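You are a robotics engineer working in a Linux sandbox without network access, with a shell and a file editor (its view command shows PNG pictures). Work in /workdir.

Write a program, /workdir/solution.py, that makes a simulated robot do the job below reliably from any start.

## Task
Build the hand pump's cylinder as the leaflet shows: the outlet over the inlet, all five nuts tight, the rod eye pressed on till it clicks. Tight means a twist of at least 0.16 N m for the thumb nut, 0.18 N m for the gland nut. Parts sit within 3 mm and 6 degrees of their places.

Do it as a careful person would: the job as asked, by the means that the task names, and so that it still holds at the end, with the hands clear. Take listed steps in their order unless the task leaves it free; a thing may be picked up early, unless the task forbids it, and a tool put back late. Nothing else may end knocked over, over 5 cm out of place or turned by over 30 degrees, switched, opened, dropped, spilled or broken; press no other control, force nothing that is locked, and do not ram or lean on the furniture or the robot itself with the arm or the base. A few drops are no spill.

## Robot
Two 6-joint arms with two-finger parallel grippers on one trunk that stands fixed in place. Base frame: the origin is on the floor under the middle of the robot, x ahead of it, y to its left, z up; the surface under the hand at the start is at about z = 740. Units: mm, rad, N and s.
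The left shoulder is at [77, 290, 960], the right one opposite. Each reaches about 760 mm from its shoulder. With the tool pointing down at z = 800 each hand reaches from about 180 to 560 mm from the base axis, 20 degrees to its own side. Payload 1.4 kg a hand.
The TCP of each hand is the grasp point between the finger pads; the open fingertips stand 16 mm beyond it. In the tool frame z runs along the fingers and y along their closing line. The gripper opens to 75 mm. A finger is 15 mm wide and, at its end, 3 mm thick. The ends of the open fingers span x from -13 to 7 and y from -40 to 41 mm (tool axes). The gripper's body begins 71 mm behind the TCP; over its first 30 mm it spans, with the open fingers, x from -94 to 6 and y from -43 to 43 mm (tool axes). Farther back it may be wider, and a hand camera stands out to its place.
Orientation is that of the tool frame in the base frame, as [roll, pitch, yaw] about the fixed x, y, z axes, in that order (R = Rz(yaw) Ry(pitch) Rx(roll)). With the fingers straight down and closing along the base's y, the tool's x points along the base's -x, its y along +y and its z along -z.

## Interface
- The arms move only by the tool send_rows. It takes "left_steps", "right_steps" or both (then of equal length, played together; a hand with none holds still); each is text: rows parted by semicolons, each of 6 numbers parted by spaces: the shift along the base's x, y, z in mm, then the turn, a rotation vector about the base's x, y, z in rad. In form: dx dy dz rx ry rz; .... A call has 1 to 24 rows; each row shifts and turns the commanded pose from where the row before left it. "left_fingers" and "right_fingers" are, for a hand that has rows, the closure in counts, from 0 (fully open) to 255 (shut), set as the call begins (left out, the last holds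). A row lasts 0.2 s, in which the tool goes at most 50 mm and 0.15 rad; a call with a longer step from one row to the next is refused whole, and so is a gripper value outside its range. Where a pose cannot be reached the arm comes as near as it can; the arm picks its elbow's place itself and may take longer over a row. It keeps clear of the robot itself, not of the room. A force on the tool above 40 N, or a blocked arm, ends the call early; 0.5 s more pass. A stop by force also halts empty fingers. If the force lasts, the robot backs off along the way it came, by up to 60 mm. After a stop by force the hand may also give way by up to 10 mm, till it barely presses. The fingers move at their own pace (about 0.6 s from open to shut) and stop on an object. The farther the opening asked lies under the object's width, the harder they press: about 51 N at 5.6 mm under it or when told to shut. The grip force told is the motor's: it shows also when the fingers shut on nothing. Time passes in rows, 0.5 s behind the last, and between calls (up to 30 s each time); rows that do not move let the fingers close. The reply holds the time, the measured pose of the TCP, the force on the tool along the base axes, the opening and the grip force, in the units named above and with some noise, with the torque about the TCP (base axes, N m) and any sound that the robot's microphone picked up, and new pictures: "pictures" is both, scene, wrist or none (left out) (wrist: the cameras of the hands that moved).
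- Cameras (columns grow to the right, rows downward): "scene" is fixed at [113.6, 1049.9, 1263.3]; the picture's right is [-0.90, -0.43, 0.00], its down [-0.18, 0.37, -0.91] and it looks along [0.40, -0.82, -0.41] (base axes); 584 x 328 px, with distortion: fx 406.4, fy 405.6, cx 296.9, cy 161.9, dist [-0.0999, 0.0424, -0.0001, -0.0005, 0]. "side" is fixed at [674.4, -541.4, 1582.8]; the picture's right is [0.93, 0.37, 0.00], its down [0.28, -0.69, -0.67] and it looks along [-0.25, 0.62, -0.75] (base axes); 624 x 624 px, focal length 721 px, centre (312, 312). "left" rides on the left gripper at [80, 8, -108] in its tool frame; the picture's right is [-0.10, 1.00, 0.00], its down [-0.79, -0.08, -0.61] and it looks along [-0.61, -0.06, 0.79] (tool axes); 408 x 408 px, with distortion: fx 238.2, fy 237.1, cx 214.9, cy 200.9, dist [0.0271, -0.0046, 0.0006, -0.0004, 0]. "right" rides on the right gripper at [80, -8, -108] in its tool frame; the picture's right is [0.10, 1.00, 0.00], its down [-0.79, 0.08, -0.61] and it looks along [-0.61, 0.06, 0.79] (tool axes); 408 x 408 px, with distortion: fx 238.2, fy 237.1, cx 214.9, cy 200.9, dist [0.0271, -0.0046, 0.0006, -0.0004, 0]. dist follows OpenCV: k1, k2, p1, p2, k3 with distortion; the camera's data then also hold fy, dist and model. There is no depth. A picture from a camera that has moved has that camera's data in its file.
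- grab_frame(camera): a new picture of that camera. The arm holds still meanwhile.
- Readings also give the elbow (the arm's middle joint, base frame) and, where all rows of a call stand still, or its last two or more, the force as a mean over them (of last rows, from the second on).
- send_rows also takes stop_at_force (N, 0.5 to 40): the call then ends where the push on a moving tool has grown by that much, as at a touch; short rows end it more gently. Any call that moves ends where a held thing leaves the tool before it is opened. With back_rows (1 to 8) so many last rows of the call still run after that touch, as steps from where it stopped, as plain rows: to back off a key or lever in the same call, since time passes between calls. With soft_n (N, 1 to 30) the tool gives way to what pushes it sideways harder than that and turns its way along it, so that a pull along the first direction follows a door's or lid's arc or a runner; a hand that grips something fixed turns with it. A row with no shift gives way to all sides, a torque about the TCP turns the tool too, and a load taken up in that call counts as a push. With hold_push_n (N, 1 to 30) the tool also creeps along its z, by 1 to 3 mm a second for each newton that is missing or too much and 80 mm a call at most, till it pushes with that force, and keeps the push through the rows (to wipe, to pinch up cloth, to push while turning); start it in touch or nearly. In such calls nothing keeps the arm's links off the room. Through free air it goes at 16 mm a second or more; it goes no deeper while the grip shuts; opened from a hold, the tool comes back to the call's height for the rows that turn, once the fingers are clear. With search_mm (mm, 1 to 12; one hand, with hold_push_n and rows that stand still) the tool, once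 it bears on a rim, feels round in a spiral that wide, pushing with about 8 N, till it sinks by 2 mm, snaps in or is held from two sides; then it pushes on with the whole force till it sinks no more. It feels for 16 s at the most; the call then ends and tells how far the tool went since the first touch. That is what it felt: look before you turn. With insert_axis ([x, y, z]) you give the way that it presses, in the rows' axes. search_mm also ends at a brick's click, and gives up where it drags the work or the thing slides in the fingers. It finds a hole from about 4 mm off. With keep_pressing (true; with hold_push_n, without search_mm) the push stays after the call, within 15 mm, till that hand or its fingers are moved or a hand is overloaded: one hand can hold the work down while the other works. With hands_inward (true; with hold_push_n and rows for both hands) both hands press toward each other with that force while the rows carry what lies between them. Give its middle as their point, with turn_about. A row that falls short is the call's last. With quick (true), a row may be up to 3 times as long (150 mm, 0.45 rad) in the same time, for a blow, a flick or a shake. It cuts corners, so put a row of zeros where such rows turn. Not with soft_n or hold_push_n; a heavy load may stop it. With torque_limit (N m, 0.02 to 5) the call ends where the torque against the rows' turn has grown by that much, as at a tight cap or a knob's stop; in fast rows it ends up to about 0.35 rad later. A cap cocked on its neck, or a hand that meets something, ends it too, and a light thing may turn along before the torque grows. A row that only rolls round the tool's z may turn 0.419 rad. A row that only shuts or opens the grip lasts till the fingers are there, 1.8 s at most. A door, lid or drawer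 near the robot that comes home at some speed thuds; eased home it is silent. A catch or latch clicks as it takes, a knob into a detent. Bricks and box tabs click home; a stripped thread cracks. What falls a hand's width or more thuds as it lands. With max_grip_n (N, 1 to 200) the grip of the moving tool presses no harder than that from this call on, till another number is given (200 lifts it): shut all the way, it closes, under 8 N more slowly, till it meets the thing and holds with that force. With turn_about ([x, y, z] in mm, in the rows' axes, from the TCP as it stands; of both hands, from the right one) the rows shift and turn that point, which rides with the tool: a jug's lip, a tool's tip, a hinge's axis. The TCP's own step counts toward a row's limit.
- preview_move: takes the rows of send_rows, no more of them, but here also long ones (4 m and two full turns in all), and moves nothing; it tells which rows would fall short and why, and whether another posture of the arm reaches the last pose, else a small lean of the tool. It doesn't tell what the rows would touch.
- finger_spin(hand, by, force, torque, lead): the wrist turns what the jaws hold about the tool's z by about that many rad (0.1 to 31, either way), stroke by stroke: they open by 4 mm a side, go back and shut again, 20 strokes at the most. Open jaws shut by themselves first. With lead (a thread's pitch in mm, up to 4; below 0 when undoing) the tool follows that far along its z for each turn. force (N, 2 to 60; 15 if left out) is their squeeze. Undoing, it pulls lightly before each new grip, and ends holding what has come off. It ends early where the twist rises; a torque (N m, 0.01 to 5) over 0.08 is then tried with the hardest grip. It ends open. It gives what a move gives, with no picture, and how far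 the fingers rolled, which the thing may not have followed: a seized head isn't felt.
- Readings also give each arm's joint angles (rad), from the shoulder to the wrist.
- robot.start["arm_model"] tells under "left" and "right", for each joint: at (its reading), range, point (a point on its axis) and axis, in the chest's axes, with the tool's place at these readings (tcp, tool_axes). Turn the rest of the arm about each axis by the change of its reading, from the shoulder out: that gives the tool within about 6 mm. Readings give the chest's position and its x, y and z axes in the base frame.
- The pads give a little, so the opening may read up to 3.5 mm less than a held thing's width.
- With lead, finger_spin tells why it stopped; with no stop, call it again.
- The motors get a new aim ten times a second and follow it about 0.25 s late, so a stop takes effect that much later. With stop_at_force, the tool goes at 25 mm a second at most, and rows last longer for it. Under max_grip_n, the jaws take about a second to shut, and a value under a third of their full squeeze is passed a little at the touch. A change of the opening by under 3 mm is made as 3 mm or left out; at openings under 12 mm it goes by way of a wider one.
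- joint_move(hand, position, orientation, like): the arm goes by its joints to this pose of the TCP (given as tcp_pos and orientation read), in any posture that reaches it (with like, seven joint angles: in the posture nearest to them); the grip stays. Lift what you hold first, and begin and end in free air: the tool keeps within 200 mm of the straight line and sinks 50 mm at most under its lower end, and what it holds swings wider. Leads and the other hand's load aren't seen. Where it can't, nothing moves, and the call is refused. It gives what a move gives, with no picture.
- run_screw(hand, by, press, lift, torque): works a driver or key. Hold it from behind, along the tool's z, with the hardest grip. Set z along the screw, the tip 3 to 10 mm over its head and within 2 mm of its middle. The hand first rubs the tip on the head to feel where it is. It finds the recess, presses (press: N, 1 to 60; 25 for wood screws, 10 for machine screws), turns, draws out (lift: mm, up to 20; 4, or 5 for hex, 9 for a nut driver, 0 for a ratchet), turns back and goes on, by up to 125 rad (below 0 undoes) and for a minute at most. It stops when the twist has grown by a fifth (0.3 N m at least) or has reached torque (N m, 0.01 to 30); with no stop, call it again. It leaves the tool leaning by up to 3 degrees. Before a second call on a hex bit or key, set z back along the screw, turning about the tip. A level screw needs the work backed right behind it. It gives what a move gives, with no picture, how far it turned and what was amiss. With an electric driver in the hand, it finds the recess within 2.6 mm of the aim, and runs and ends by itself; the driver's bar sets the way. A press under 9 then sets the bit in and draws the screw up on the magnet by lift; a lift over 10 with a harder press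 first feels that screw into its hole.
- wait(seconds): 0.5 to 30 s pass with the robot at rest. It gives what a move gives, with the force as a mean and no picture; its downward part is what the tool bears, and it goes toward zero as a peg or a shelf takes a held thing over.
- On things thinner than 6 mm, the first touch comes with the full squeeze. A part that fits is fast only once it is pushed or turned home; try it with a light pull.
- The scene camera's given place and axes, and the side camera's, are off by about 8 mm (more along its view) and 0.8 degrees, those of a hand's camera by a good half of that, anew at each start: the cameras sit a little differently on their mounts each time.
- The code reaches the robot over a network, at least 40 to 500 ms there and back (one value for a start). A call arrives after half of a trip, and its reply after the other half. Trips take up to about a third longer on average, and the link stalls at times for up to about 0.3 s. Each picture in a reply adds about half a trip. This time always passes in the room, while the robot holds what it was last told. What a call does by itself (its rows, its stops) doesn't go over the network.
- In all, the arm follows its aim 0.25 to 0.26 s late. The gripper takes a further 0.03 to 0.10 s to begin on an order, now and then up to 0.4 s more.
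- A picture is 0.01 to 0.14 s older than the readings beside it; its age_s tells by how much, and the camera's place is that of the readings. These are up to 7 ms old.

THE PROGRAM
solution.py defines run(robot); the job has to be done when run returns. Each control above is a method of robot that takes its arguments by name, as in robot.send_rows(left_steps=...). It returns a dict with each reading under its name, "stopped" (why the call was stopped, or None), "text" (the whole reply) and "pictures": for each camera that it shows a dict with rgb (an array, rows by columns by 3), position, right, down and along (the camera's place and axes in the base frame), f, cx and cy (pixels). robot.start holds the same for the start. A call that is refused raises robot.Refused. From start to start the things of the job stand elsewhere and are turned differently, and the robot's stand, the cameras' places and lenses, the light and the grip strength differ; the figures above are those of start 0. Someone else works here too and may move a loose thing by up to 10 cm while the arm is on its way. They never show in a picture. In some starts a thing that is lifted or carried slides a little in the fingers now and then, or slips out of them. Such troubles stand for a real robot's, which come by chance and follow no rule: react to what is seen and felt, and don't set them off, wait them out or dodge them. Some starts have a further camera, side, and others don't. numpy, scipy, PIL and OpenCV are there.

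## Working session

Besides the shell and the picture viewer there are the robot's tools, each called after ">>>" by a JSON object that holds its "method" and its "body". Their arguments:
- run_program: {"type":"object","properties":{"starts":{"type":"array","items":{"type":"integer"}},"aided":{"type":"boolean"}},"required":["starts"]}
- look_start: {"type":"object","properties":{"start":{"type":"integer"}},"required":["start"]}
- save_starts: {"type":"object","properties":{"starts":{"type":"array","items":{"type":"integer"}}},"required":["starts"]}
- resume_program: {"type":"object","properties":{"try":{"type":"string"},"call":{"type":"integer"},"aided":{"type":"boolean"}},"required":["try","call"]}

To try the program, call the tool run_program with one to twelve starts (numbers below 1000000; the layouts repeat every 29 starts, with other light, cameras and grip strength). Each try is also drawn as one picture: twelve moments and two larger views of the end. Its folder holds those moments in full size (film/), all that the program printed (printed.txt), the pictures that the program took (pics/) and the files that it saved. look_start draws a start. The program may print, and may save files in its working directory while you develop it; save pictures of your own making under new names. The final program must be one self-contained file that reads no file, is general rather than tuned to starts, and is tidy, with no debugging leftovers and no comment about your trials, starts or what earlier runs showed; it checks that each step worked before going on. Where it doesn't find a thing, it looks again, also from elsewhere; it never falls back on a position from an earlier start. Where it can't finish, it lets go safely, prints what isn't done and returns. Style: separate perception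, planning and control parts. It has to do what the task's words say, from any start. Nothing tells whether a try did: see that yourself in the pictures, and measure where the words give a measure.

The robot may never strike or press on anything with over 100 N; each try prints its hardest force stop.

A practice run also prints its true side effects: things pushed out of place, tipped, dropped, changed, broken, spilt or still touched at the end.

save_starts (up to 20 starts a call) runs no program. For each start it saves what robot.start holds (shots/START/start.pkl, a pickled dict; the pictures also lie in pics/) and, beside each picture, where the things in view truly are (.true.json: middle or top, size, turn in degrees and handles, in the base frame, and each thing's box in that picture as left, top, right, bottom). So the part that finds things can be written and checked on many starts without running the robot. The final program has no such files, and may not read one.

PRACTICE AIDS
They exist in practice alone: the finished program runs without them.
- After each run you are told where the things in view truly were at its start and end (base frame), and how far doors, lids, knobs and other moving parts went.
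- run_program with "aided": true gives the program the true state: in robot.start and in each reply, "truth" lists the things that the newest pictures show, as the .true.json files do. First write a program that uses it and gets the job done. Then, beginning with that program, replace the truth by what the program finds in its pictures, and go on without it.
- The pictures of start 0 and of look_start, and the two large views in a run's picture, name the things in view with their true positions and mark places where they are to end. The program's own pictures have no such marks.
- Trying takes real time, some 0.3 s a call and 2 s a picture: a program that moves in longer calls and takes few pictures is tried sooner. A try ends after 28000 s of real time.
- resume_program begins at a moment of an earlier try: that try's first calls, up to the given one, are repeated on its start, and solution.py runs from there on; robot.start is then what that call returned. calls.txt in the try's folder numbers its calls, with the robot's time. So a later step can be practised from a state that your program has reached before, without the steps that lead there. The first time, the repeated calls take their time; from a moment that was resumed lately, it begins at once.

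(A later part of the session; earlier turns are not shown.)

```bash
cd /workdir; cat src/e_plan.py
```

```text
# ======================================================================================
# Planning: clearance, paths, viewpoints, grasps and the moves of parts
# ======================================================================================

MAIN = "left"  # the hand that builds; the other one hands parts on by way of the table

# How a part is taken: the point between the pads (y > 0: by its wall), its width there,
# how far the fingertips go past that point, and the squeeze. The foot is taken by a rod.
Grip = namedtuple("Grip", "point width depth squeeze")
GRIPS = {
    "foot": Grip((0, 0, 150), 5.6, 9, 60),
    "ball": Grip((0, 0, 9.3), 19, 4.5, 25),
    "barrel seal": Grip((0, 25.7, 2), 5.4, 3.0, 15),
    "barrel": Grip((0, 0, 108), 54, 7, 45),
    "piston": Grip((0, 0, 135), 10, 10, 50),
    "disc": Grip((0, 0, 2), 38, 3.0, 12),
    "head": Grip((0, 0, 28.5), 20, 8, 60),
    "thumb nut": Grip((0, 0, 9.5), 22, 5.5, 35),
    "gland seal": Grip((0, 0, 2.5), 20, 2.5, 12),
    "gland nut": Grip((0, 0, 10), 29, 6.5, 35),
    "buffer": Grip((0, 0, 5.5), 24, 3.5, 18),
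    "eye": Grip((0, 0, 8.5), 18, 6, 50),
    "lump": Grip((0, 0, 9), 32, 5, 20),
}
AZIMUTHS = np.radians(np.arange(-180, 180, 10.0))
SLANTS = np.radians([0, 10, -10, 20, -20, 30, -30, 38, 45, 50, 57, -57, 70, -70, 80, 90, -90, 110, -110, -122, -135])
STAND = [block((-200, 182), (-450, 450), (0, 874)), block((-200, 107), (-160, 160), (0, 965))] + [
    Tube(74, -200, 40, frame=pose(arm_base(hand))) for hand in SIDE]
PARK = {hand: pose(arm_base(hand) + [188, 69 * side, 10], tool_axes(0.35 * side)) for hand, side in SIDE.items()}
JOINT_MARGIN = 0.035  # kept from the limits, for the commands that lead the joints
TRAVEL_MARGIN, HOVER, LANE, MOVE_PRICE = 12.0, 32.0, 76.0, 1.5

# A pose for a part, reached from so far above. Slant prices the fingers' angle to the part's axis;
# by the angle rock the part may be tipped as it is let go.
Goal = namedtuple("Goal", "pose rise price slant rock", defaults=(HOVER, 0.0, 0.0, 0.0))
Holds = namedtuple("Holds", "cost tools opening")  # each by slant and azimuth
Grasp = namedtuple("Grasp", "hand start hold opening rise")  # the part's pose: start as it lies, hold in the tool


class Mishap(Exception):
    """A step cannot be planned or did not work."""


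def release_opening(kind):
    """How far the fingers open in the pump; with the ball they are between two rods."""
    return GRIPS[kind].width + (4 if kind == "ball" else 7)


def link_spheres(hand, q):
    """Spheres along the arm's links and round the wrist's motor, for each row of joint angles."""
    points, spins, _ = chain(hand, q)
    elbow, fore, wrist = (points[..., k, None, :] for k in (2, 3, 4))
    centres = np.concatenate([elbow + np.linspace(0, 1, 6)[:, None] * (fore - elbow), (fore + wrist) / 2,
                              wrist + np.array([[0], [50], [80]]) * SIDE[hand] * spins[..., 4, None, :]], -2)
    return centres, np.full(centres.shape[-2], 44.0)


def robot_distance(hand, centres, radii):
    """The least distance of spheres from the trunk and from the other arm, which is parked."""
    links = link_spheres(OTHER[hand], joints_for(OTHER[hand], PARK[OTHER[hand]]))[0]
    palm = apply(PARK[OTHER[hand]], [[0, 0, -10], [-44, 0, -70], [40, 0, -115], [-44, 0, -140]])
    gaps = norm(centres[..., None, :] - np.vstack([links, palm])).min(-1) - 85
    trunk = np.min([part.distance(centres.reshape(-1, 3)) for part in STAND], 0).reshape(gaps.shape)
    return (np.minimum(gaps, trunk) - radii).min(-1)


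def own_distance(hand, q):
    """How far the hand's camera and fingertips stay from their own upper arm."""
    points, _, T = chain(hand, q)
    upper = points[:, None, 1] + np.linspace(0, 1, 6)[:, None] * (points[:, None, 2] - points[:, None, 1])
    return norm(apply(T, [[83, 0, -116], [0, 0, 0]])[:, :, None] - upper[:, None]).min((1, 2)) - 72


def sweep(a, b):
    """About how far the hand goes between two sets of joint angles."""
    return abs(b - a) @ [500, 450, 400, 250, 220, 70]


def lane_distance(points, start, ends):
    """How near level points come to the lines from a start to each of the ends."""
    way, offsets = (ends - start)[..., None, :2], (points - start)[:, :2]
    length = norm(way) + 1e-6
    gone = np.clip((offsets * way).sum(-1) / length, np.minimum(25, length), length)
    return norm(offsets - way * (gone / length)[..., None])


class Paths:
    """Where an arm can be, and how it gets there. Like all planning it moves nothing."""

    def __init__(self, world):
        self.world, self.random = world, np.random.default_rng(1)

    def joints(self, hand, T):
        return self.world.arms[hand].joints(T)

    def obstacle_distance(self, points, skip):
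        distance = np.min([points[:, 2] - TABLE] + [solid.distance(points) for solid in self.world.fixtures], 0)
        x, y, z = points.T.copy()
        for thing in self.world.things:
            if thing not in skip and thing.carrier not in skip:
                T = self.world.pose_of(thing)
                extent = apply(T, thing.surface)
                low, high = extent.min(0) - 60, extent.max(0) + [60, 60, 25 + 35 * (extent[:, 2].max() > TABLE + 60)]
                near = np.flatnonzero((z < high[2]) & (x > low[0]) & (x < high[0]) & (y > low[1]) & (y < high[1]))
                if len(near):
                    local = apply(inverse(T), points[near])
                    distance[near] = np.min([distance[near]] + [s.distance(local) for s in thing.shapes], 0)
        return distance

    def clearance(self, hand, q, width, skip=(), carried=None):
        """For each row of joint angles, how far hand, arm and carried points stay from all else.

        The fingertips may come close to what lies under them.
        """
        q = np.atleast_2d(q)
        if len(q) > 100:
            return np.concatenate([self.clearance(hand, half, width, skip, carried) for half in np.array_split(q, 2)])
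        if not len(q):
            return np.zeros(0)
        spheres, tools = hand_spheres(hand, round(width)), self.world.arms[hand].tool(q)
        skip = list(skip) + self.world.held_by(hand)
        if carried is not None:
            spheres = np.vstack([spheres, np.c_[carried, np.zeros(len(carried))]])
        links, link_radii = link_spheres(hand, q)
        centres = np.concatenate([apply(tools, spheres[:, :3]), links], 1)
        radii = np.r_[spheres[:, 3], link_radii]
        gaps = self.obstacle_distance(centres.reshape(-1, 3), skip).reshape(len(q), -1) - radii
        tips = np.flatnonzero(spheres[:, 2] > 5)
        raised = self.obstacle_distance(centres[:, tips].reshape(-1, 3) + 9 * EZ, skip).reshape(len(q), -1)
        gaps[:, tips] = np.where(gaps[:, tips] > 0.2, raised, gaps[:, tips] - 0.2)
        coarse = np.r_[0, np.flatnonzero(radii > 15), np.flatnonzero(radii == 6)[::5]]
        return np.min([gaps.min(1), robot_distance(hand, centres[:, coarse], radii[coarse]), own_distance(hand, q)], 0)

    def route(self, hand, start, goal, widths, lowest=TABLE, margin=TRAVEL_MARGIN):
        """Joint angles to pass through, clear of everything at each of the openings; loads stay over the table."""
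        held, model = self.world.held_by(hand), self.world.arms[hand]
        carried = apply(held[0].local, held[0].surface) if held else None

        def clearance(q):
            return np.min([self.clearance(hand, q, width, carried=carried) for width in widths], 0)

        ends = np.minimum(clearance([start, goal]) - 1, margin)
        lowest = min(lowest, model.tool(np.array([start, goal]))[:, 2, 3].min()) - 8

        def is_clear(a, b):
            q = a + np.linspace(0, 1, 2 + int(sweep(a, b) / 18))[:, None] * (b - a)
            needed = np.minimum(np.minimum(ends[0] + 0.05 * sweep(start, q), ends[1] + 0.05 * sweep(goal, q)), margin)
            return (model.tool(q)[:, 2, 3] > lowest).all() and (clearance(q) >= needed).all()

        nodes, known = np.array([start, goal]), {}
        for scatter in (0.0, 0.12, 0.25, 0.4, 0.6):
            if scatter:
                t = self.random.choice([0, 0, 0.3, 0.5, 0.7, 1, 1], (80, 1))
                new = start + t * (goal - start) + scatter * self.random.normal([0, -0.8, 0, 0, 0, 0], 0.7, (80, 6))
                new = np.vstack([self.joints(hand, shifted(model.tool(nodes[:2]), 250 * scatter * EZ)), new])
                new = new[joint_room(new) > JOINT_MARGIN]
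                if held and scatter < 0.5:
                    new = new[self.world.room_at(origin(model.tool(new))) > 30]
                nodes = np.vstack([nodes, new[clearance(new) > margin + 4][:20]])
            lengths = sweep(nodes[:, None], nodes[None]) + 40
            for _ in range(70):
                for (i, j), clear in known.items():
                    lengths[i, j] = lengths[j, i] = lengths[i, j] if clear else np.inf
                before = shortest_path(lengths, indices=1, return_predecessors=True)[1]
                if before[0] < 0:
                    break
                order = [0]
                while order[-1] != 1:
                    order.append(before[order[-1]])
                for leg in zip(order, order[1:]):
                    if leg not in known:
                        known[leg] = is_clear(*nodes[list(leg)])
                    if not known[leg]:
                        break
                else:
                    return nodes[order]
        if margin > 5:
            return self.route(hand, start, goal, widths, lowest, 5.0)
        raise Mishap(f"no clear path for the {hand} arm")

    def viewpoint(self, point, eyes, hands, lowest, slope=0.6, distance=200.0):
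        """The hand and joint angles for a look at a point: at about this slope, and not from where the eyes were."""
        turns = np.array(list(itertools.product(np.arange(-1.6, 1.7, 0.4), np.arange(-0.6, 1.0, 0.2), (-0.4, 0, 0.4))))
        spots = np.array([[30, 0, 60], [20, 0, 100], [5, 0, 140], [-50, 0, 130], [-20, 0, 200], [-90, 0, 200],
                          [-60, 0, 280], [-170, 0, 260]], float)  # where the point lies in the tool frame
        options = []
        for hand in hands:
            yaw = heading(hand, point)
            R = about(about(EZ, yaw) @ EX, turns[:, 2]) @ tool_axes(yaw, turns[:, 1], turns[:, 0])
            tools = (pose(point, R)[:, None] @ pose(-spots)).reshape(-1, 4, 4)
            q, rays = self.joints(hand, tools), origin(tools @ self.world.arms[hand].mount()) - point
            cost = (abs(norm(rays) - distance) / 70 + 2.5 * abs(np.arccos(unit(rays)[:, 2]) - slope)
                    + sweep(self.world.readings[hand].joints, q) / 700
                    + sum(3 * np.exp(-(norm(unit(rays) - unit(eye - point)) / 0.45) ** 2) for eye in eyes))
            able = (joint_room(q) > JOINT_MARGIN) & (tools[:, 2, 3] > lowest) & (rays[:, 2] + point[2] > lowest)
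            options += [(cost[i], hand, q[i], point + rays[i]) for i in np.flatnonzero(able)]
        hidden = []
        for _, hand, q, eye in sorted(options, key=lambda option: option[0])[:400]:
            if self.clearance(hand, q, 75)[0] > 20:
                if not self.world.screened(point, eye):
                    return hand, q
                hidden.append((hand, q))
        if hidden:
            return hidden[0]
        raise Mishap("no place to look from")


class Planner(Paths):
    """Which part goes where next, and how it is held."""

    def __init__(self, world):
        super().__init__(world)
        self.site = None  # where the foot is still to go

    def columns(self, hand, tools, rise):
        """The joint angles on the way straight down to each tool pose, and the cost of these postures."""
        q = self.joints(hand, shifted(tools[..., None, :, :], np.array([0, 0.15, 0.45, 1])[:, None] * rise * EZ))
        room = joint_room(q).min(-1)
        cost = 3 * np.exp(-abs(room) / 0.06) + 0.6 * abs(q[..., 0, 4] - np.pi / 2) + 0.2 * abs(q[..., 0, 5])
        return q, np.where(room > JOINT_MARGIN, cost + 10 * np.maximum(0.9 - q[..., 0, 2], 0), np.inf)

    def crowding(self, hand, q, width, skip):
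        """The cost of how near each such way down comes to other things."""
        gap = self.clearance(hand, q[:, 0], width, skip)
        for level in range(1, q.shape[1]):
            gap[gap > 1.5] = np.minimum(gap[gap > 1.5], self.clearance(hand, q[gap > 1.5, level], width, skip))
        return np.where(gap > 1.5, 6 * np.exp(-abs(gap) / 3.5), np.inf)

    def holds(self, hand, kind, goal, skip):
        """The ways to hold a part that is at a goal. Of a round part only the best at each slant is sought."""
        grip, T = GRIPS[kind], goal.pose
        level = np.arctan2(T[2, 1], T[2, 0]) if abs(T[2, 2]) < 0.99 else 0.0
        azimuth, slant = np.meshgrid(AZIMUTHS + level, SLANTS)
        R, points = axes(T) @ tool_axes(azimuth, slant), apply(T, about(EZ, azimuth) @ np.array(grip.point, float))
        pitch = np.arctan2(-R[..., 2, 0], -R[..., 2, 2])
        R = R @ about(EY, np.clip(pitch - np.clip(pitch, -0.52, 0.77), -goal.rock, goal.rock))
        down = np.maximum(-R[..., 2, 2], 0.01)
        along = -0.5 - np.clip(R[..., 2, 0] / 0.5, -1, 1) * (4 if grip.depth < 4 else 1.5)
        corner = np.minimum(*((x - along) * R[..., 2, 0] for x in FINGER[0, 1:3]))
        floor = T[2, 3] + HEAD_PLATE if kind == "head" else self.world.floor_under(points)
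        depth = np.minimum(grip.depth, (points[..., 2] + corner - floor - 0.8) / down)
        tools = pose(points, R) @ pose(np.stack([-along, 0 * along, depth - 16], -1))
        q, posture = self.columns(hand, tools, goal.rise)
        posture += 0.8 * (1 - down) + 3 * abs(R[..., 2, 1]) + goal.slant * slant ** 2
        lowest = (apply(tools, [[83, 0, -116], [-88, 0, -55], [-58, 0, -40]])[..., 2] - [22, 9, 6]).min(-1)
        pending = np.isfinite(posture) & (down > 0.1) & (abs(R[..., 2, 1]) < 0.36) & (depth > 0) & (lowest > TABLE)
        cost, opening, batch = np.full(posture.shape, np.inf), np.zeros(posture.shape), 1
        while pending.any():
            now = pending & (np.argsort(np.argsort(np.where(pending, posture, np.inf))) < batch)
            pending &= ~now
            for spare, price in ((20, 0.0), (14, 0.3), (7, 1.0))[kind in SEALS:]:
                now &= cost > posture + price
                new = posture[now] + price + self.crowding(hand, q[now], grip.width + spare, skip)
                opening[now] = np.where(new < cost[now], grip.width + spare, opening[now])
                cost[now] = np.minimum(new, cost[now])
            if kind not in KEYED:
                pending &= posture < cost.min(1, keepdims=True) - 0.5
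            batch *= 4
        return Holds(cost, tools, opening)

    def resting_goal(self, kind, T, price=0.0, rock=0.0):
        """A pose on the table, reached from above the part's top."""
        top = apply(T, SURFACE[kind])[:, 2].max() - apply(T, GRIPS[kind].point)[2]
        return Goal(T, max(HOVER, top + GRIPS[kind].depth + 14), price, rock=rock * (kind not in LARGE))

    def free_places(self, thing, hand, radius, count, reach=390):
        """Places for a part, clear of all else and of the foot's way, that suit this hand and the main one."""
        world, places = self.world, GRID[::6, ::6].reshape(-1, 3)
        others = np.vstack([apply(world.pose_of(other), other.surface) for other in world.things
                            if other is not thing and other.kind != "board"] + [world.rack()]
                           + [solid.surface(10.0) for solid in world.fixtures])
        foot = origin(world.the("foot").local)
        pump = foot if self.site is None else self.site
        gap = np.min([KDTree(others[:, :2]).query(places[:, :2])[0], abs(world.off_board(places)) + 8,
                      world.room_at(places) - 20, lane_distance(places, foot, pump) - LANE], 0) - radius
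        tall = KDTree(np.vstack([others[others[:, 2] > TABLE + 60], pump + ROD_PLACES])[:, :2]).query(places[:, :2])[0]
        shadow = lane_distance(pump[None], arm_base(MAIN), places)[:, 0]
        cost = (sum(((reach_of(name, places) - reach) / 90) ** 2 for name in {hand, MAIN})
                + 3 * np.exp(-abs(gap) / 20) + 10 * np.exp(-tall / 45) + 6 * np.exp(-shadow / 50)
                + 2 * np.exp((250 - places[:, 0]) / 30) + norm(places - world.middle_of(thing)) / 500)
        cost[gap < 15], found = np.inf, []
        while len(found) < count and np.isfinite(cost.min()):
            found.append(places[cost.argmin()])
            cost[norm(places - found[-1]) < 55] = np.inf
        return found

    def stopovers(self, thing, hands, tilt):
        """Goals on the table for a part with its axis at this angle, in degrees, to the vertical."""
        kind, lying = thing.kind, 0 < tilt < 180
        turns = np.arange(0, 360, 45 if lying else 90 if kind in KEYED else 360)
        radius = norm((SURFACE[kind] - MIDDLE[kind]) * [1, 1, lying]).max()
        places = [place for hand in hands for reach in ((440, 520) if tilt else (390,))
                  for place in self.free_places(thing, hand, radius, 1 if lying else 2 if kind in KEYED else 4, reach)]
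        return [self.resting_goal(kind, self.world.resting(kind, R, place), tilt / 30, 0.22) for place in places
                for R in about(EZ, np.radians(turns)) @ about(EY, np.radians(tilt))]

    def refuges(self, thing, hand):
        """Goals for putting a held part down: as it can rest, or else as it is turned now."""
        R = axes(self.world.pose_of(thing))
        return [goal for tilt in RESTS.get(thing.kind, (0,)) for goal in self.stopovers(thing, [hand], tilt)] + [
            self.resting_goal(thing.kind, self.world.resting(thing.kind, R, place), 20.0)
            for place in self.free_places(thing, hand, norm(thing.surface - MIDDLE[thing.kind]).max(), 3)]

    def next_move(self, thing, goals=(), skip=()):
        """The first move on the cheapest way to the goals, or, without goals, out of the way.

        Gives the grasp, and the stopover on the table if the part cannot go there at once.
        """
        kind, T, skip = thing.kind, self.world.pose_of(thing), [thing, *skip]
        flipped = end_for_end(kind, T)
        starts = [self.resting_goal(kind, S) for S in [T] + [flipped] * int(kind in TWO_WAY and tilt_of(T) > 0.5)]
        nodes, holds, costs = [], [], []

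        def include(new, hands):
            for node in new:
                nodes.append(node)
                holds.append({hand: self.holds(hand, kind, node, skip) for hand in hands})
                cost = np.array([holds[-1][hand].cost if hand in hands else holds[-1][MAIN].cost + np.inf for hand in SIDE])
                if kind == "ball" and new is goals:
                    cost[:] = cost.min((1, 2), keepdims=True)
                costs.append(cost if kind in KEYED else cost.min(2, keepdims=True))

        include(starts, SIDE)
        include(goals, [MAIN])
        takers = [hand for hand in SIDE if any(np.isfinite(found[hand].cost).any() for found in holds[:len(starts)])]
        best, fixed = (np.inf,), len(nodes)
        for stage, tilt in enumerate((None,) + RESTS.get(kind, (0,)) if takers else ()):
            if tilt is not None:
                include(self.stopovers(thing, takers, tilt), {MAIN, *takers})
            flat = np.array(costs).reshape(len(nodes), -1)
            legs = np.array([(row + flat).min(1) for row in flat]) + MOVE_PRICE * (2 if kind == "ball" else 1)
            to_go = np.array([node.price + (0 if goals else found[MAIN].cost.min()) for node, found in zip(nodes, holds)])
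            to_go[:len(starts)] = to_go[fixed if goals else len(nodes):] = np.inf
            for _ in range(3 if goals else 0):
                to_go[fixed:] = np.minimum(to_go, (legs + to_go).min(1))[fixed:]
            total = (legs + to_go)[:len(starts)]
            best = total.min(), *np.unravel_index(total.argmin(), total.shape)
            if best[0] < 4.5 + 7 * stage:
                break
        if not np.isfinite(best[0]):
            raise Mishap(f"no way to move the {kind}")
        _, start, end = best
        both = np.array([holds[start][hand].cost for hand in SIDE]) + costs[end]
        side, *way = np.unravel_index(both.argmin(), both.shape)
        hand, way = list(SIDE)[side], tuple(way)
        found, S = holds[start][hand], starts[start].pose
        self.dbg = best[0], np.degrees(SLANTS[way[0]]), found.cost[way]
        grasp = Grasp(hand, S, inverse(found.tools[way]) @ S, found.opening[way], starts[start].rise)
        return grasp, nodes[end] if end >= fixed else None

    def placing(self, hand, thing, goals):
        """The best of the goals for a part as it is held now, turned and tipped as suits the arm."""
        kind, best = thing.kind, (np.inf, None)
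        for goal in goals:
            spins = np.zeros(1) if kind in KEYED or 0.5 < tilt_of(goal.pose) < 2.6 else np.radians(np.arange(0, 360, 5))
            rolls = np.zeros(1) if kind in KEYED or len(spins) > 1 else AZIMUTHS
            level = pose(origin(goal.pose), about(EZ, spins) @ axes(goal.pose) @ about(EZ, rolls))
            for share in (0, 1, -1, 0.85, -0.85, 0.5, -0.5) if goal.rock else (0,):
                price = goal.price + 0.7 * abs(share)
                if price < best[0]:
                    poses = level @ pose(MIDDLE[kind], about(thing.local[1, :3], share * goal.rock)) @ pose(-MIDDLE[kind])
                    cost = price + self.placing_cost(hand, thing, poses @ inverse(thing.local), goal.rise)
                    if cost.min() < best[0]:
                        best = cost.min(), goal._replace(pose=poses[cost.argmin()])
        if best[1] is None:
            raise Mishap(f"the {kind} cannot be placed as it is held")
        self.dbg = best[0]
        return best[1]

    def placing_cost(self, hand, thing, tools, rise):
        """The cost of coming down to each tool pose with a part, or as near to it as the fingertips allow."""
        tips = apply(tools, [[FINGER[0, 1], 0, 16], [FINGER[0, 2], 0, 16]])
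        lift = np.maximum(3, 2 + (self.world.floor_under(tips) - tips[..., 2]).max(-1))
        q, cost = self.columns(hand, shifted(tools, lift[:, None] * EZ), rise - 3)
        able, widths = np.isfinite(cost), (GRIPS[thing.kind].width - 2, release_opening(thing.kind))
        cost[able] += np.maximum(*(self.crowding(hand, q[able], width, [thing]) for width in widths))
        return cost

    def taking_cost(self, thing, skip=()):
        goal = self.resting_goal(thing.kind, self.world.pose_of(thing))
        return min(self.holds(hand, thing.kind, goal, [thing, *skip]).cost.min() for hand in SIDE)

    def raking(self, thing):
        """How the shut fingers lie on a far part's top edge, and the way by which they draw it nearer."""
        points, middle = apply(thing.local, thing.surface), self.world.middle_of(thing)
        hand = min(SIDE, key=lambda hand: reach_of(hand, middle))
        yaw = heading(hand, middle)
        outward = about(EZ, yaw) @ EX
        edge = points[(points @ (0.5 * outward + EZ)).argmax()] - middle
        tip = middle + (edge @ outward + 5) * outward + (edge[2] - 1) * EZ
        pitch, roll = np.radians(np.mgrid[46:68:2, -90:91:180]).reshape(2, -1)
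        tools, way = pose(tip, tool_axes(yaw, pitch, roll)) @ pose([2, 0, -16]), (660 - reach_of(hand, middle)) * outward
        cost = np.zeros(len(tools))
        for shift in (0 * way, way):
            q, posture = self.columns(hand, shifted(tools, shift), 25)
            cost += posture
            cost[np.isfinite(cost)] += self.crowding(hand, q[np.isfinite(cost)], 0, [thing])
        if not np.isfinite(cost.min()):
            raise Mishap(f"the {thing.kind} is out of reach")
        return Grasp(hand, thing.local, inverse(tools[cost.argmin()]) @ thing.local, 0, 25), way

    def site_cost(self, places):
        """How ill a place suits the building: it must be on the table, and the arm must reach high over it."""
        r, room = reach_of(MAIN, places), self.world.room_at(places)
        cost = (((r - 315) / 30) ** 4 + (np.maximum(85 - room, 0) / 16) ** 2 + 3 * np.exp((250 - places[..., 0]) / 15)
                + 3 * np.maximum(-0.45 - heading(MAIN, places), 0))
        return np.where((room > 38) & (r < 385), cost, np.inf)

    def choose_site(self):
        """Sets where the foot is to go, if anywhere; gives the parts in its way, the easiest first."""
        world, start = self.world, origin(self.world.the("foot").local)
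        places = GRID[::3, ::3].reshape(-1, 3)
        places = places[self.site_cost(places) < 40]
        lanes = start + np.linspace(0.3, 1, 8)[:, None, None] * (places - start)
        places = places[(world.off_board(lanes) > LANE).all(0)]
        cost, blocked, prices = self.site_cost(places) + norm(places - start) / 100 + 4, {}, {}
        for solid in world.fixtures:
            cost[solid.distance(places) < 150] = np.inf
        for thing in world.loose():
            points = apply(thing.local, thing.surface)
            shadow = places + 45 * unit((places - arm_base(MAIN)) * [1, 1, 0])
            blocked[thing] = ((lane_distance(points, start, places).min(1) < LANE)
                              | (norm((shadow - world.middle_of(thing))[:, :2]) < 105))
            if blocked[thing].any():
                prices[thing] = min(self.taking_cost(thing), 25) + (4 if thing.kind in LARGE else 2.5)
                cost += prices[thing] * blocked[thing]
        if not len(places) or cost.min() >= self.site_cost(start):
            self.site = None
            return []
        self.site = places[cost.argmin()]
        return sorted((thing for thing in blocked if blocked[thing][cost.argmin()]), key=prices.get)

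    def towing_grasp(self):
        """The grasp of a leading rod by which the foot is drawn to its site."""
        foot, best = self.world.the("foot"), (np.inf, None)
        way = (self.site - origin(foot.local)) * [1, 1, 0]
        for place in ROD_PLACES:
            trailing = 1 - unit(axes(foot.local) @ place) @ unit(way)
            if trailing < 0.9:
                rod = foot.local @ pose(place)
                here = self.holds(MAIN, "foot", Goal(rod, 42.0, slant=1.5), [])
                cost = here.cost + self.holds(MAIN, "foot", Goal(shifted(rod, way), 42.0), [foot]).cost + 6 * trailing
                at = np.unravel_index(cost.argmin(), cost.shape)
                if cost[at] < best[0]:
                    self.dbg = cost[at], np.degrees(SLANTS[at[0]]), trailing
                    best = cost[at], Grasp(MAIN, foot.local, inverse(here.tools[at]) @ foot.local, here.opening[at], 42.0)
        if best[1] is None:
            raise Mishap("no way to move the foot")
        return best[1]

    def seat_goals(self, kind, place):
        """Where a part may be let go in the pump; one that is dropped in goes as low as the rods allow."""
        seat, foot = SEATS[kind], self.world.the("foot").local
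        heights = np.linspace(seat.release, 140, 6) if kind in DROPPED else [seat.release]
        return [Goal(foot @ pose(place + z * EZ), seat.above - z, (z - seat.release) / 6, seat.slant, 0.95 * (kind == "ball"))
                for z in heights]
```

```bash
cd /workdir; cat src/f_control.py
```

```text
# ======================================================================================
# Control: moving a soft arm whose joints stick
# ======================================================================================

STIFFNESS = np.array([80.0, 80.0, 80.0, 40.0, 10.0, 10.0])  # N m per rad between command and reading
SHAKE = np.array([0.009, 0.012, 0.014, 0.017, 0.018, 0.017])  # just enough to free each unloaded joint


def load_friction(hand, q):
    """By how much more each joint trails its command because of the weight that it bears."""
    return abs(gravity_torque(hand, q)) * [0, 0.15, 0.16, 0.2, 0.1, 0] / STIFFNESS


def read_pose(reply, hand):
    return pose(reply[hand + "_tcp_pos"], Rotation.from_euler("xyz", reply[hand + "_orientation"]).as_matrix())


def row_lengths(hand, q, speed, spin):
    """How many rows each step of a joint path takes at so many mm and rad a row."""
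    T = forward(hand, q)
    turns = turn_vector(axes(T[1:]) @ np.swapaxes(axes(T[:-1]), -1, -2))
    return np.maximum(norm(np.diff(origin(T), axis=0)) / speed, norm(turns) / spin)


def paced(hand, corners, speed, spin=0.125):
    """One set of joint angles a row along a path, easing out at its end."""
    q = np.vstack([np.linspace(a, b, 6, endpoint=False) for a, b in zip(corners, corners[1:])] + [corners[-1]])
    done = np.r_[0, np.cumsum(np.maximum(row_lengths(hand, q, speed, spin), norm(np.diff(q, axis=0)) / 0.2) + 1e-9)]
    left, step = [0.0], min(1.0, 2.5 / speed)
    while left[-1] + step < done[-1]:
        left.append(left[-1] + step)
        step = min(1.0, 2.5 * step)
    return np.stack([np.interp(done[-1] - np.array(left[::-1]), done, joint) for joint in q.T], -1)


class Arm:
    """Drives one arm. Each command leads the wanted joint angles by the friction learnt so far."""

    def __init__(self, robot, world, hand, adrift):
        self.robot, self.world, self.hand, self.model = robot, world, hand, world.arms[hand]
        self.adrift = adrift  # the hands whose commanded pose the robot has changed; both arms share it
        self.lead = np.array([[-6, -8, -8, -12, -13, -13], [6, 3, 5, 12, 13, 13]]) / 1000
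        self.way, self.aim, self.view = np.ones(6), read_pose(robot.start, hand), None
        self.fits, self.heard = {}, ""
        self.take(robot.start)

    def take(self, reply):
        measured = read_pose(reply, self.hand)
        if "commanded pose is now the measured" in reply.get("text", ""):
            self.aim = measured
            self.adrift.update(SIDE)
        q = joints_for(self.hand, measured, 1.0)
        self.lag = self.command() - q
        self.reply, self.width = reply, reply[self.hand + "_grip_width"]
        reading = Reading(q, np.tanh(self.lag / 0.005), self.width)
        self.world.note(self.hand, reading)
        if self.hand in (reply.get("pictures") or {}):
            self.view = View(self.hand, reply["pictures"][self.hand], reading)
            self.fits = self.world.observe(self.view)
        self.heard += "".join(line for line in reply.get("text", "").splitlines() if "heard" in line)

    def sees(self, thing):
        """Whether the last picture shows a thing; of the ball in its seat there is only the glint."""
        if thing.kind == "ball" and isinstance(thing.carrier, Thing):
            top = apply(thing.carrier.local, square(4, 0.5) + 40 * EZ)
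            return self.world.shows(self.view, top.mean(0)) and self.view.glint(
                self.view.pixels(self.world.camera_of(self.view), top)) > 0.05
        return is_good(self.fits.get(thing), thing.kind)

    def tool(self):
        return self.world.pose_of(self.hand)

    def joints(self):
        reading = self.world.readings[self.hand]
        return reading.joints + self.model.values[self.model.BACKLASH] * reading.slack

    def command(self):
        return joints_for(self.hand, self.aim, 1.0)

    def send(self, commands, opening=None, look=False, **options):
        """Sends joint commands, one a row; gives why the robot stopped, if it did."""
        commands = np.clip(commands, JOINT_LOW, JOINT_HIGH)
        commands[:, 2] = np.maximum(commands[:, 2], 0.3)
        poses, stride = [self.aim], 3 if options.get("quick") else 1
        for T in forward(self.hand, commands):
            step = motion_between(poses[-1], T)
            count = 1 + int(max(norm(step[:3]) / 49, norm(step[3:]) / 0.148) / stride)
            poses += list(nudged(poses[-1], np.arange(1, count + 1)[:, None] / count * step))
        if opening is not None:
            options[self.hand + "_fingers"] = int(np.clip(round(255 * (1 - opening / 75)), 0, 255))
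        for first in range(1, len(poses), 24):
            rows, aim = [], self.aim
            for T in poses[first:first + 24]:
                step = motion_between(aim, T)  # the robot keeps 0.1 mm and 0.01 degree of each step
                step = np.r_[step[:3].round(1), np.radians(np.degrees(step[3:]).round(2))]
                rows.append(" ".join(f"{value:.7f}" for value in step))
                aim = nudged(aim, step)
            pictures = "wrist" if look and first + 24 >= len(poses) else "none"
            reply = self.robot.send_rows(**{self.hand + "_steps": ";".join(rows)}, pictures=pictures, **options)
            self.aim = aim
            self.take(reply)
            stopped = reply["stopped"]
            if "out of reach" in reply["text"] or "force" in (stopped or ""):
                self.hold_here()
                stopped = stopped or "out of reach"
            if stopped:
                if look:
                    self.take(self.robot.send_rows(**{self.hand + "_steps": "0 0 0 0 0 0"}, pictures="wrist"))
                return stopped
        return None

    def hold_here(self):
        """Makes the measured pose the commanded one, after the robot has changed that by itself."""
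        here = read_pose(self.reply, self.hand)
        with contextlib.suppress(self.robot.Refused):
            reply = self.robot.joint_move(hand=self.hand, position=list(origin(here)),
                                          orientation=list(self.reply[self.hand + "_orientation"]))
            self.aim = here
            self.take(reply)
            self.adrift.discard(self.hand)

    def led(self, path):
        """The commands for a joint path, and how far each joint has run since it last reversed."""
        way, furthest, run, commands = self.way, self.joints(), np.zeros(6), []
        for q in path:
            ahead = (q - furthest) * way
            reverses = ahead < -0.002
            run = np.where(reverses, -ahead, run + np.maximum(ahead, 0))
            way, furthest = np.where(reverses, -way, way), np.where(reverses | (ahead > 0), q, furthest)
            lead = np.where(way > 0, self.lead[1], self.lead[0]) + way * load_friction(self.hand, q)
            commands.append(q + lead - self.model.values[self.model.BACKLASH] * way)
        self.way = way
        return np.array(commands), run

    def drive(self, path, free=True, look=False, force=0.0, **options):
        """Runs along a joint path, bearing down with a force. On a free way it learns the friction."""
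        if self.hand in self.adrift:
            self.hold_here()
        commands, run = self.led(path)
        commands -= force * jacobian(self.hand, path[-1])[2] / 1000 / STIFFNESS
        stopped = self.send(np.vstack([commands] + [commands[-1:]] * int(look)), look=look, **options)
        side, joint = (self.way > 0).astype(int), np.arange(6)
        surprise = self.lag - self.lead[side, joint] - self.way * load_friction(self.hand, path[-1])
        if free and not stopped and abs(surprise).max() < 0.025:
            self.lead[side, joint] += 0.3 * np.clip(surprise, -0.008, 0.008) * (run > 0.012)
        elif free:  #DBG
            log("    surprise", (surprise * 1000).round(), self.reply[self.hand + "_force"])
        return stopped

    def reachable(self, poses):
        """The joint angles for a row of poses; at a joint's limit the tool leans instead."""
        q = self.model.joints(np.asarray(poses))
        for k in np.flatnonzero(joint_room(q) < 0.005):
            q[k] = self.model.nearest_joints(poses[k], q[k - 1] if k else self.joints())
        return q

    def straight(self, T):
        motion = motion_between(self.tool(), T)
        steps = np.linspace(0, 1, 2 + int(norm(motion[:3]) / 8 + norm(motion[3:]) / 0.08))
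        return self.reachable(nudged(self.tool(), steps[:, None] * motion))

    def line(self, T, speed=12.0, **options):
        return self.drive(paced(self.hand, self.straight(T), speed), **options)

    def rise(self, height, speed=12.0, **options):
        return self.line(shifted(self.tool(), height * EZ), speed, **options)

    def poise(self, T, onward, **options):
        """Comes to a pose with each joint already running the way that the move onward needs."""
        q, ahead = self.reachable([T, onward])
        ahead = ahead - q
        way = np.where(abs(ahead) > 0.006, np.sign(ahead), [1, 1, -1, 1, 1, 1])
        run_up = way * [0.013, 0.016, 0.016, 0.02, 0.024, 0.02]
        return self.drive(q - np.array([1, 1, 0.6, 0.25, 0])[:, None] * run_up, **options)

    def set_grip(self, opening, squeeze=None, look=False):
        options = {} if squeeze is None else {"max_grip_n": squeeze}
        self.send(self.command()[None], opening, look, **options)

    def press(self, poses, force, shake=0.0, **options):
        """Commands poses, one a row, with a force added, and shakes the joints so that they yield."""
        q = self.reachable(poses)
        push = jacobian(self.hand, q[-1])[:3].T @ force / 1000 / STIFFNESS
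        swing = (-1.0) ** np.arange(len(q))[:, None] * np.minimum(1, np.arange(len(q))[::-1] / 3)[:, None]
        self.way = np.where(push != 0, np.sign(push), self.way)
        swing = shake * swing * (SHAKE + load_friction(self.hand, q)) * [1, 1, -1, 1, 1, 1]
        return self.send(q + push + self.lead.mean(0) + swing, **options)
```

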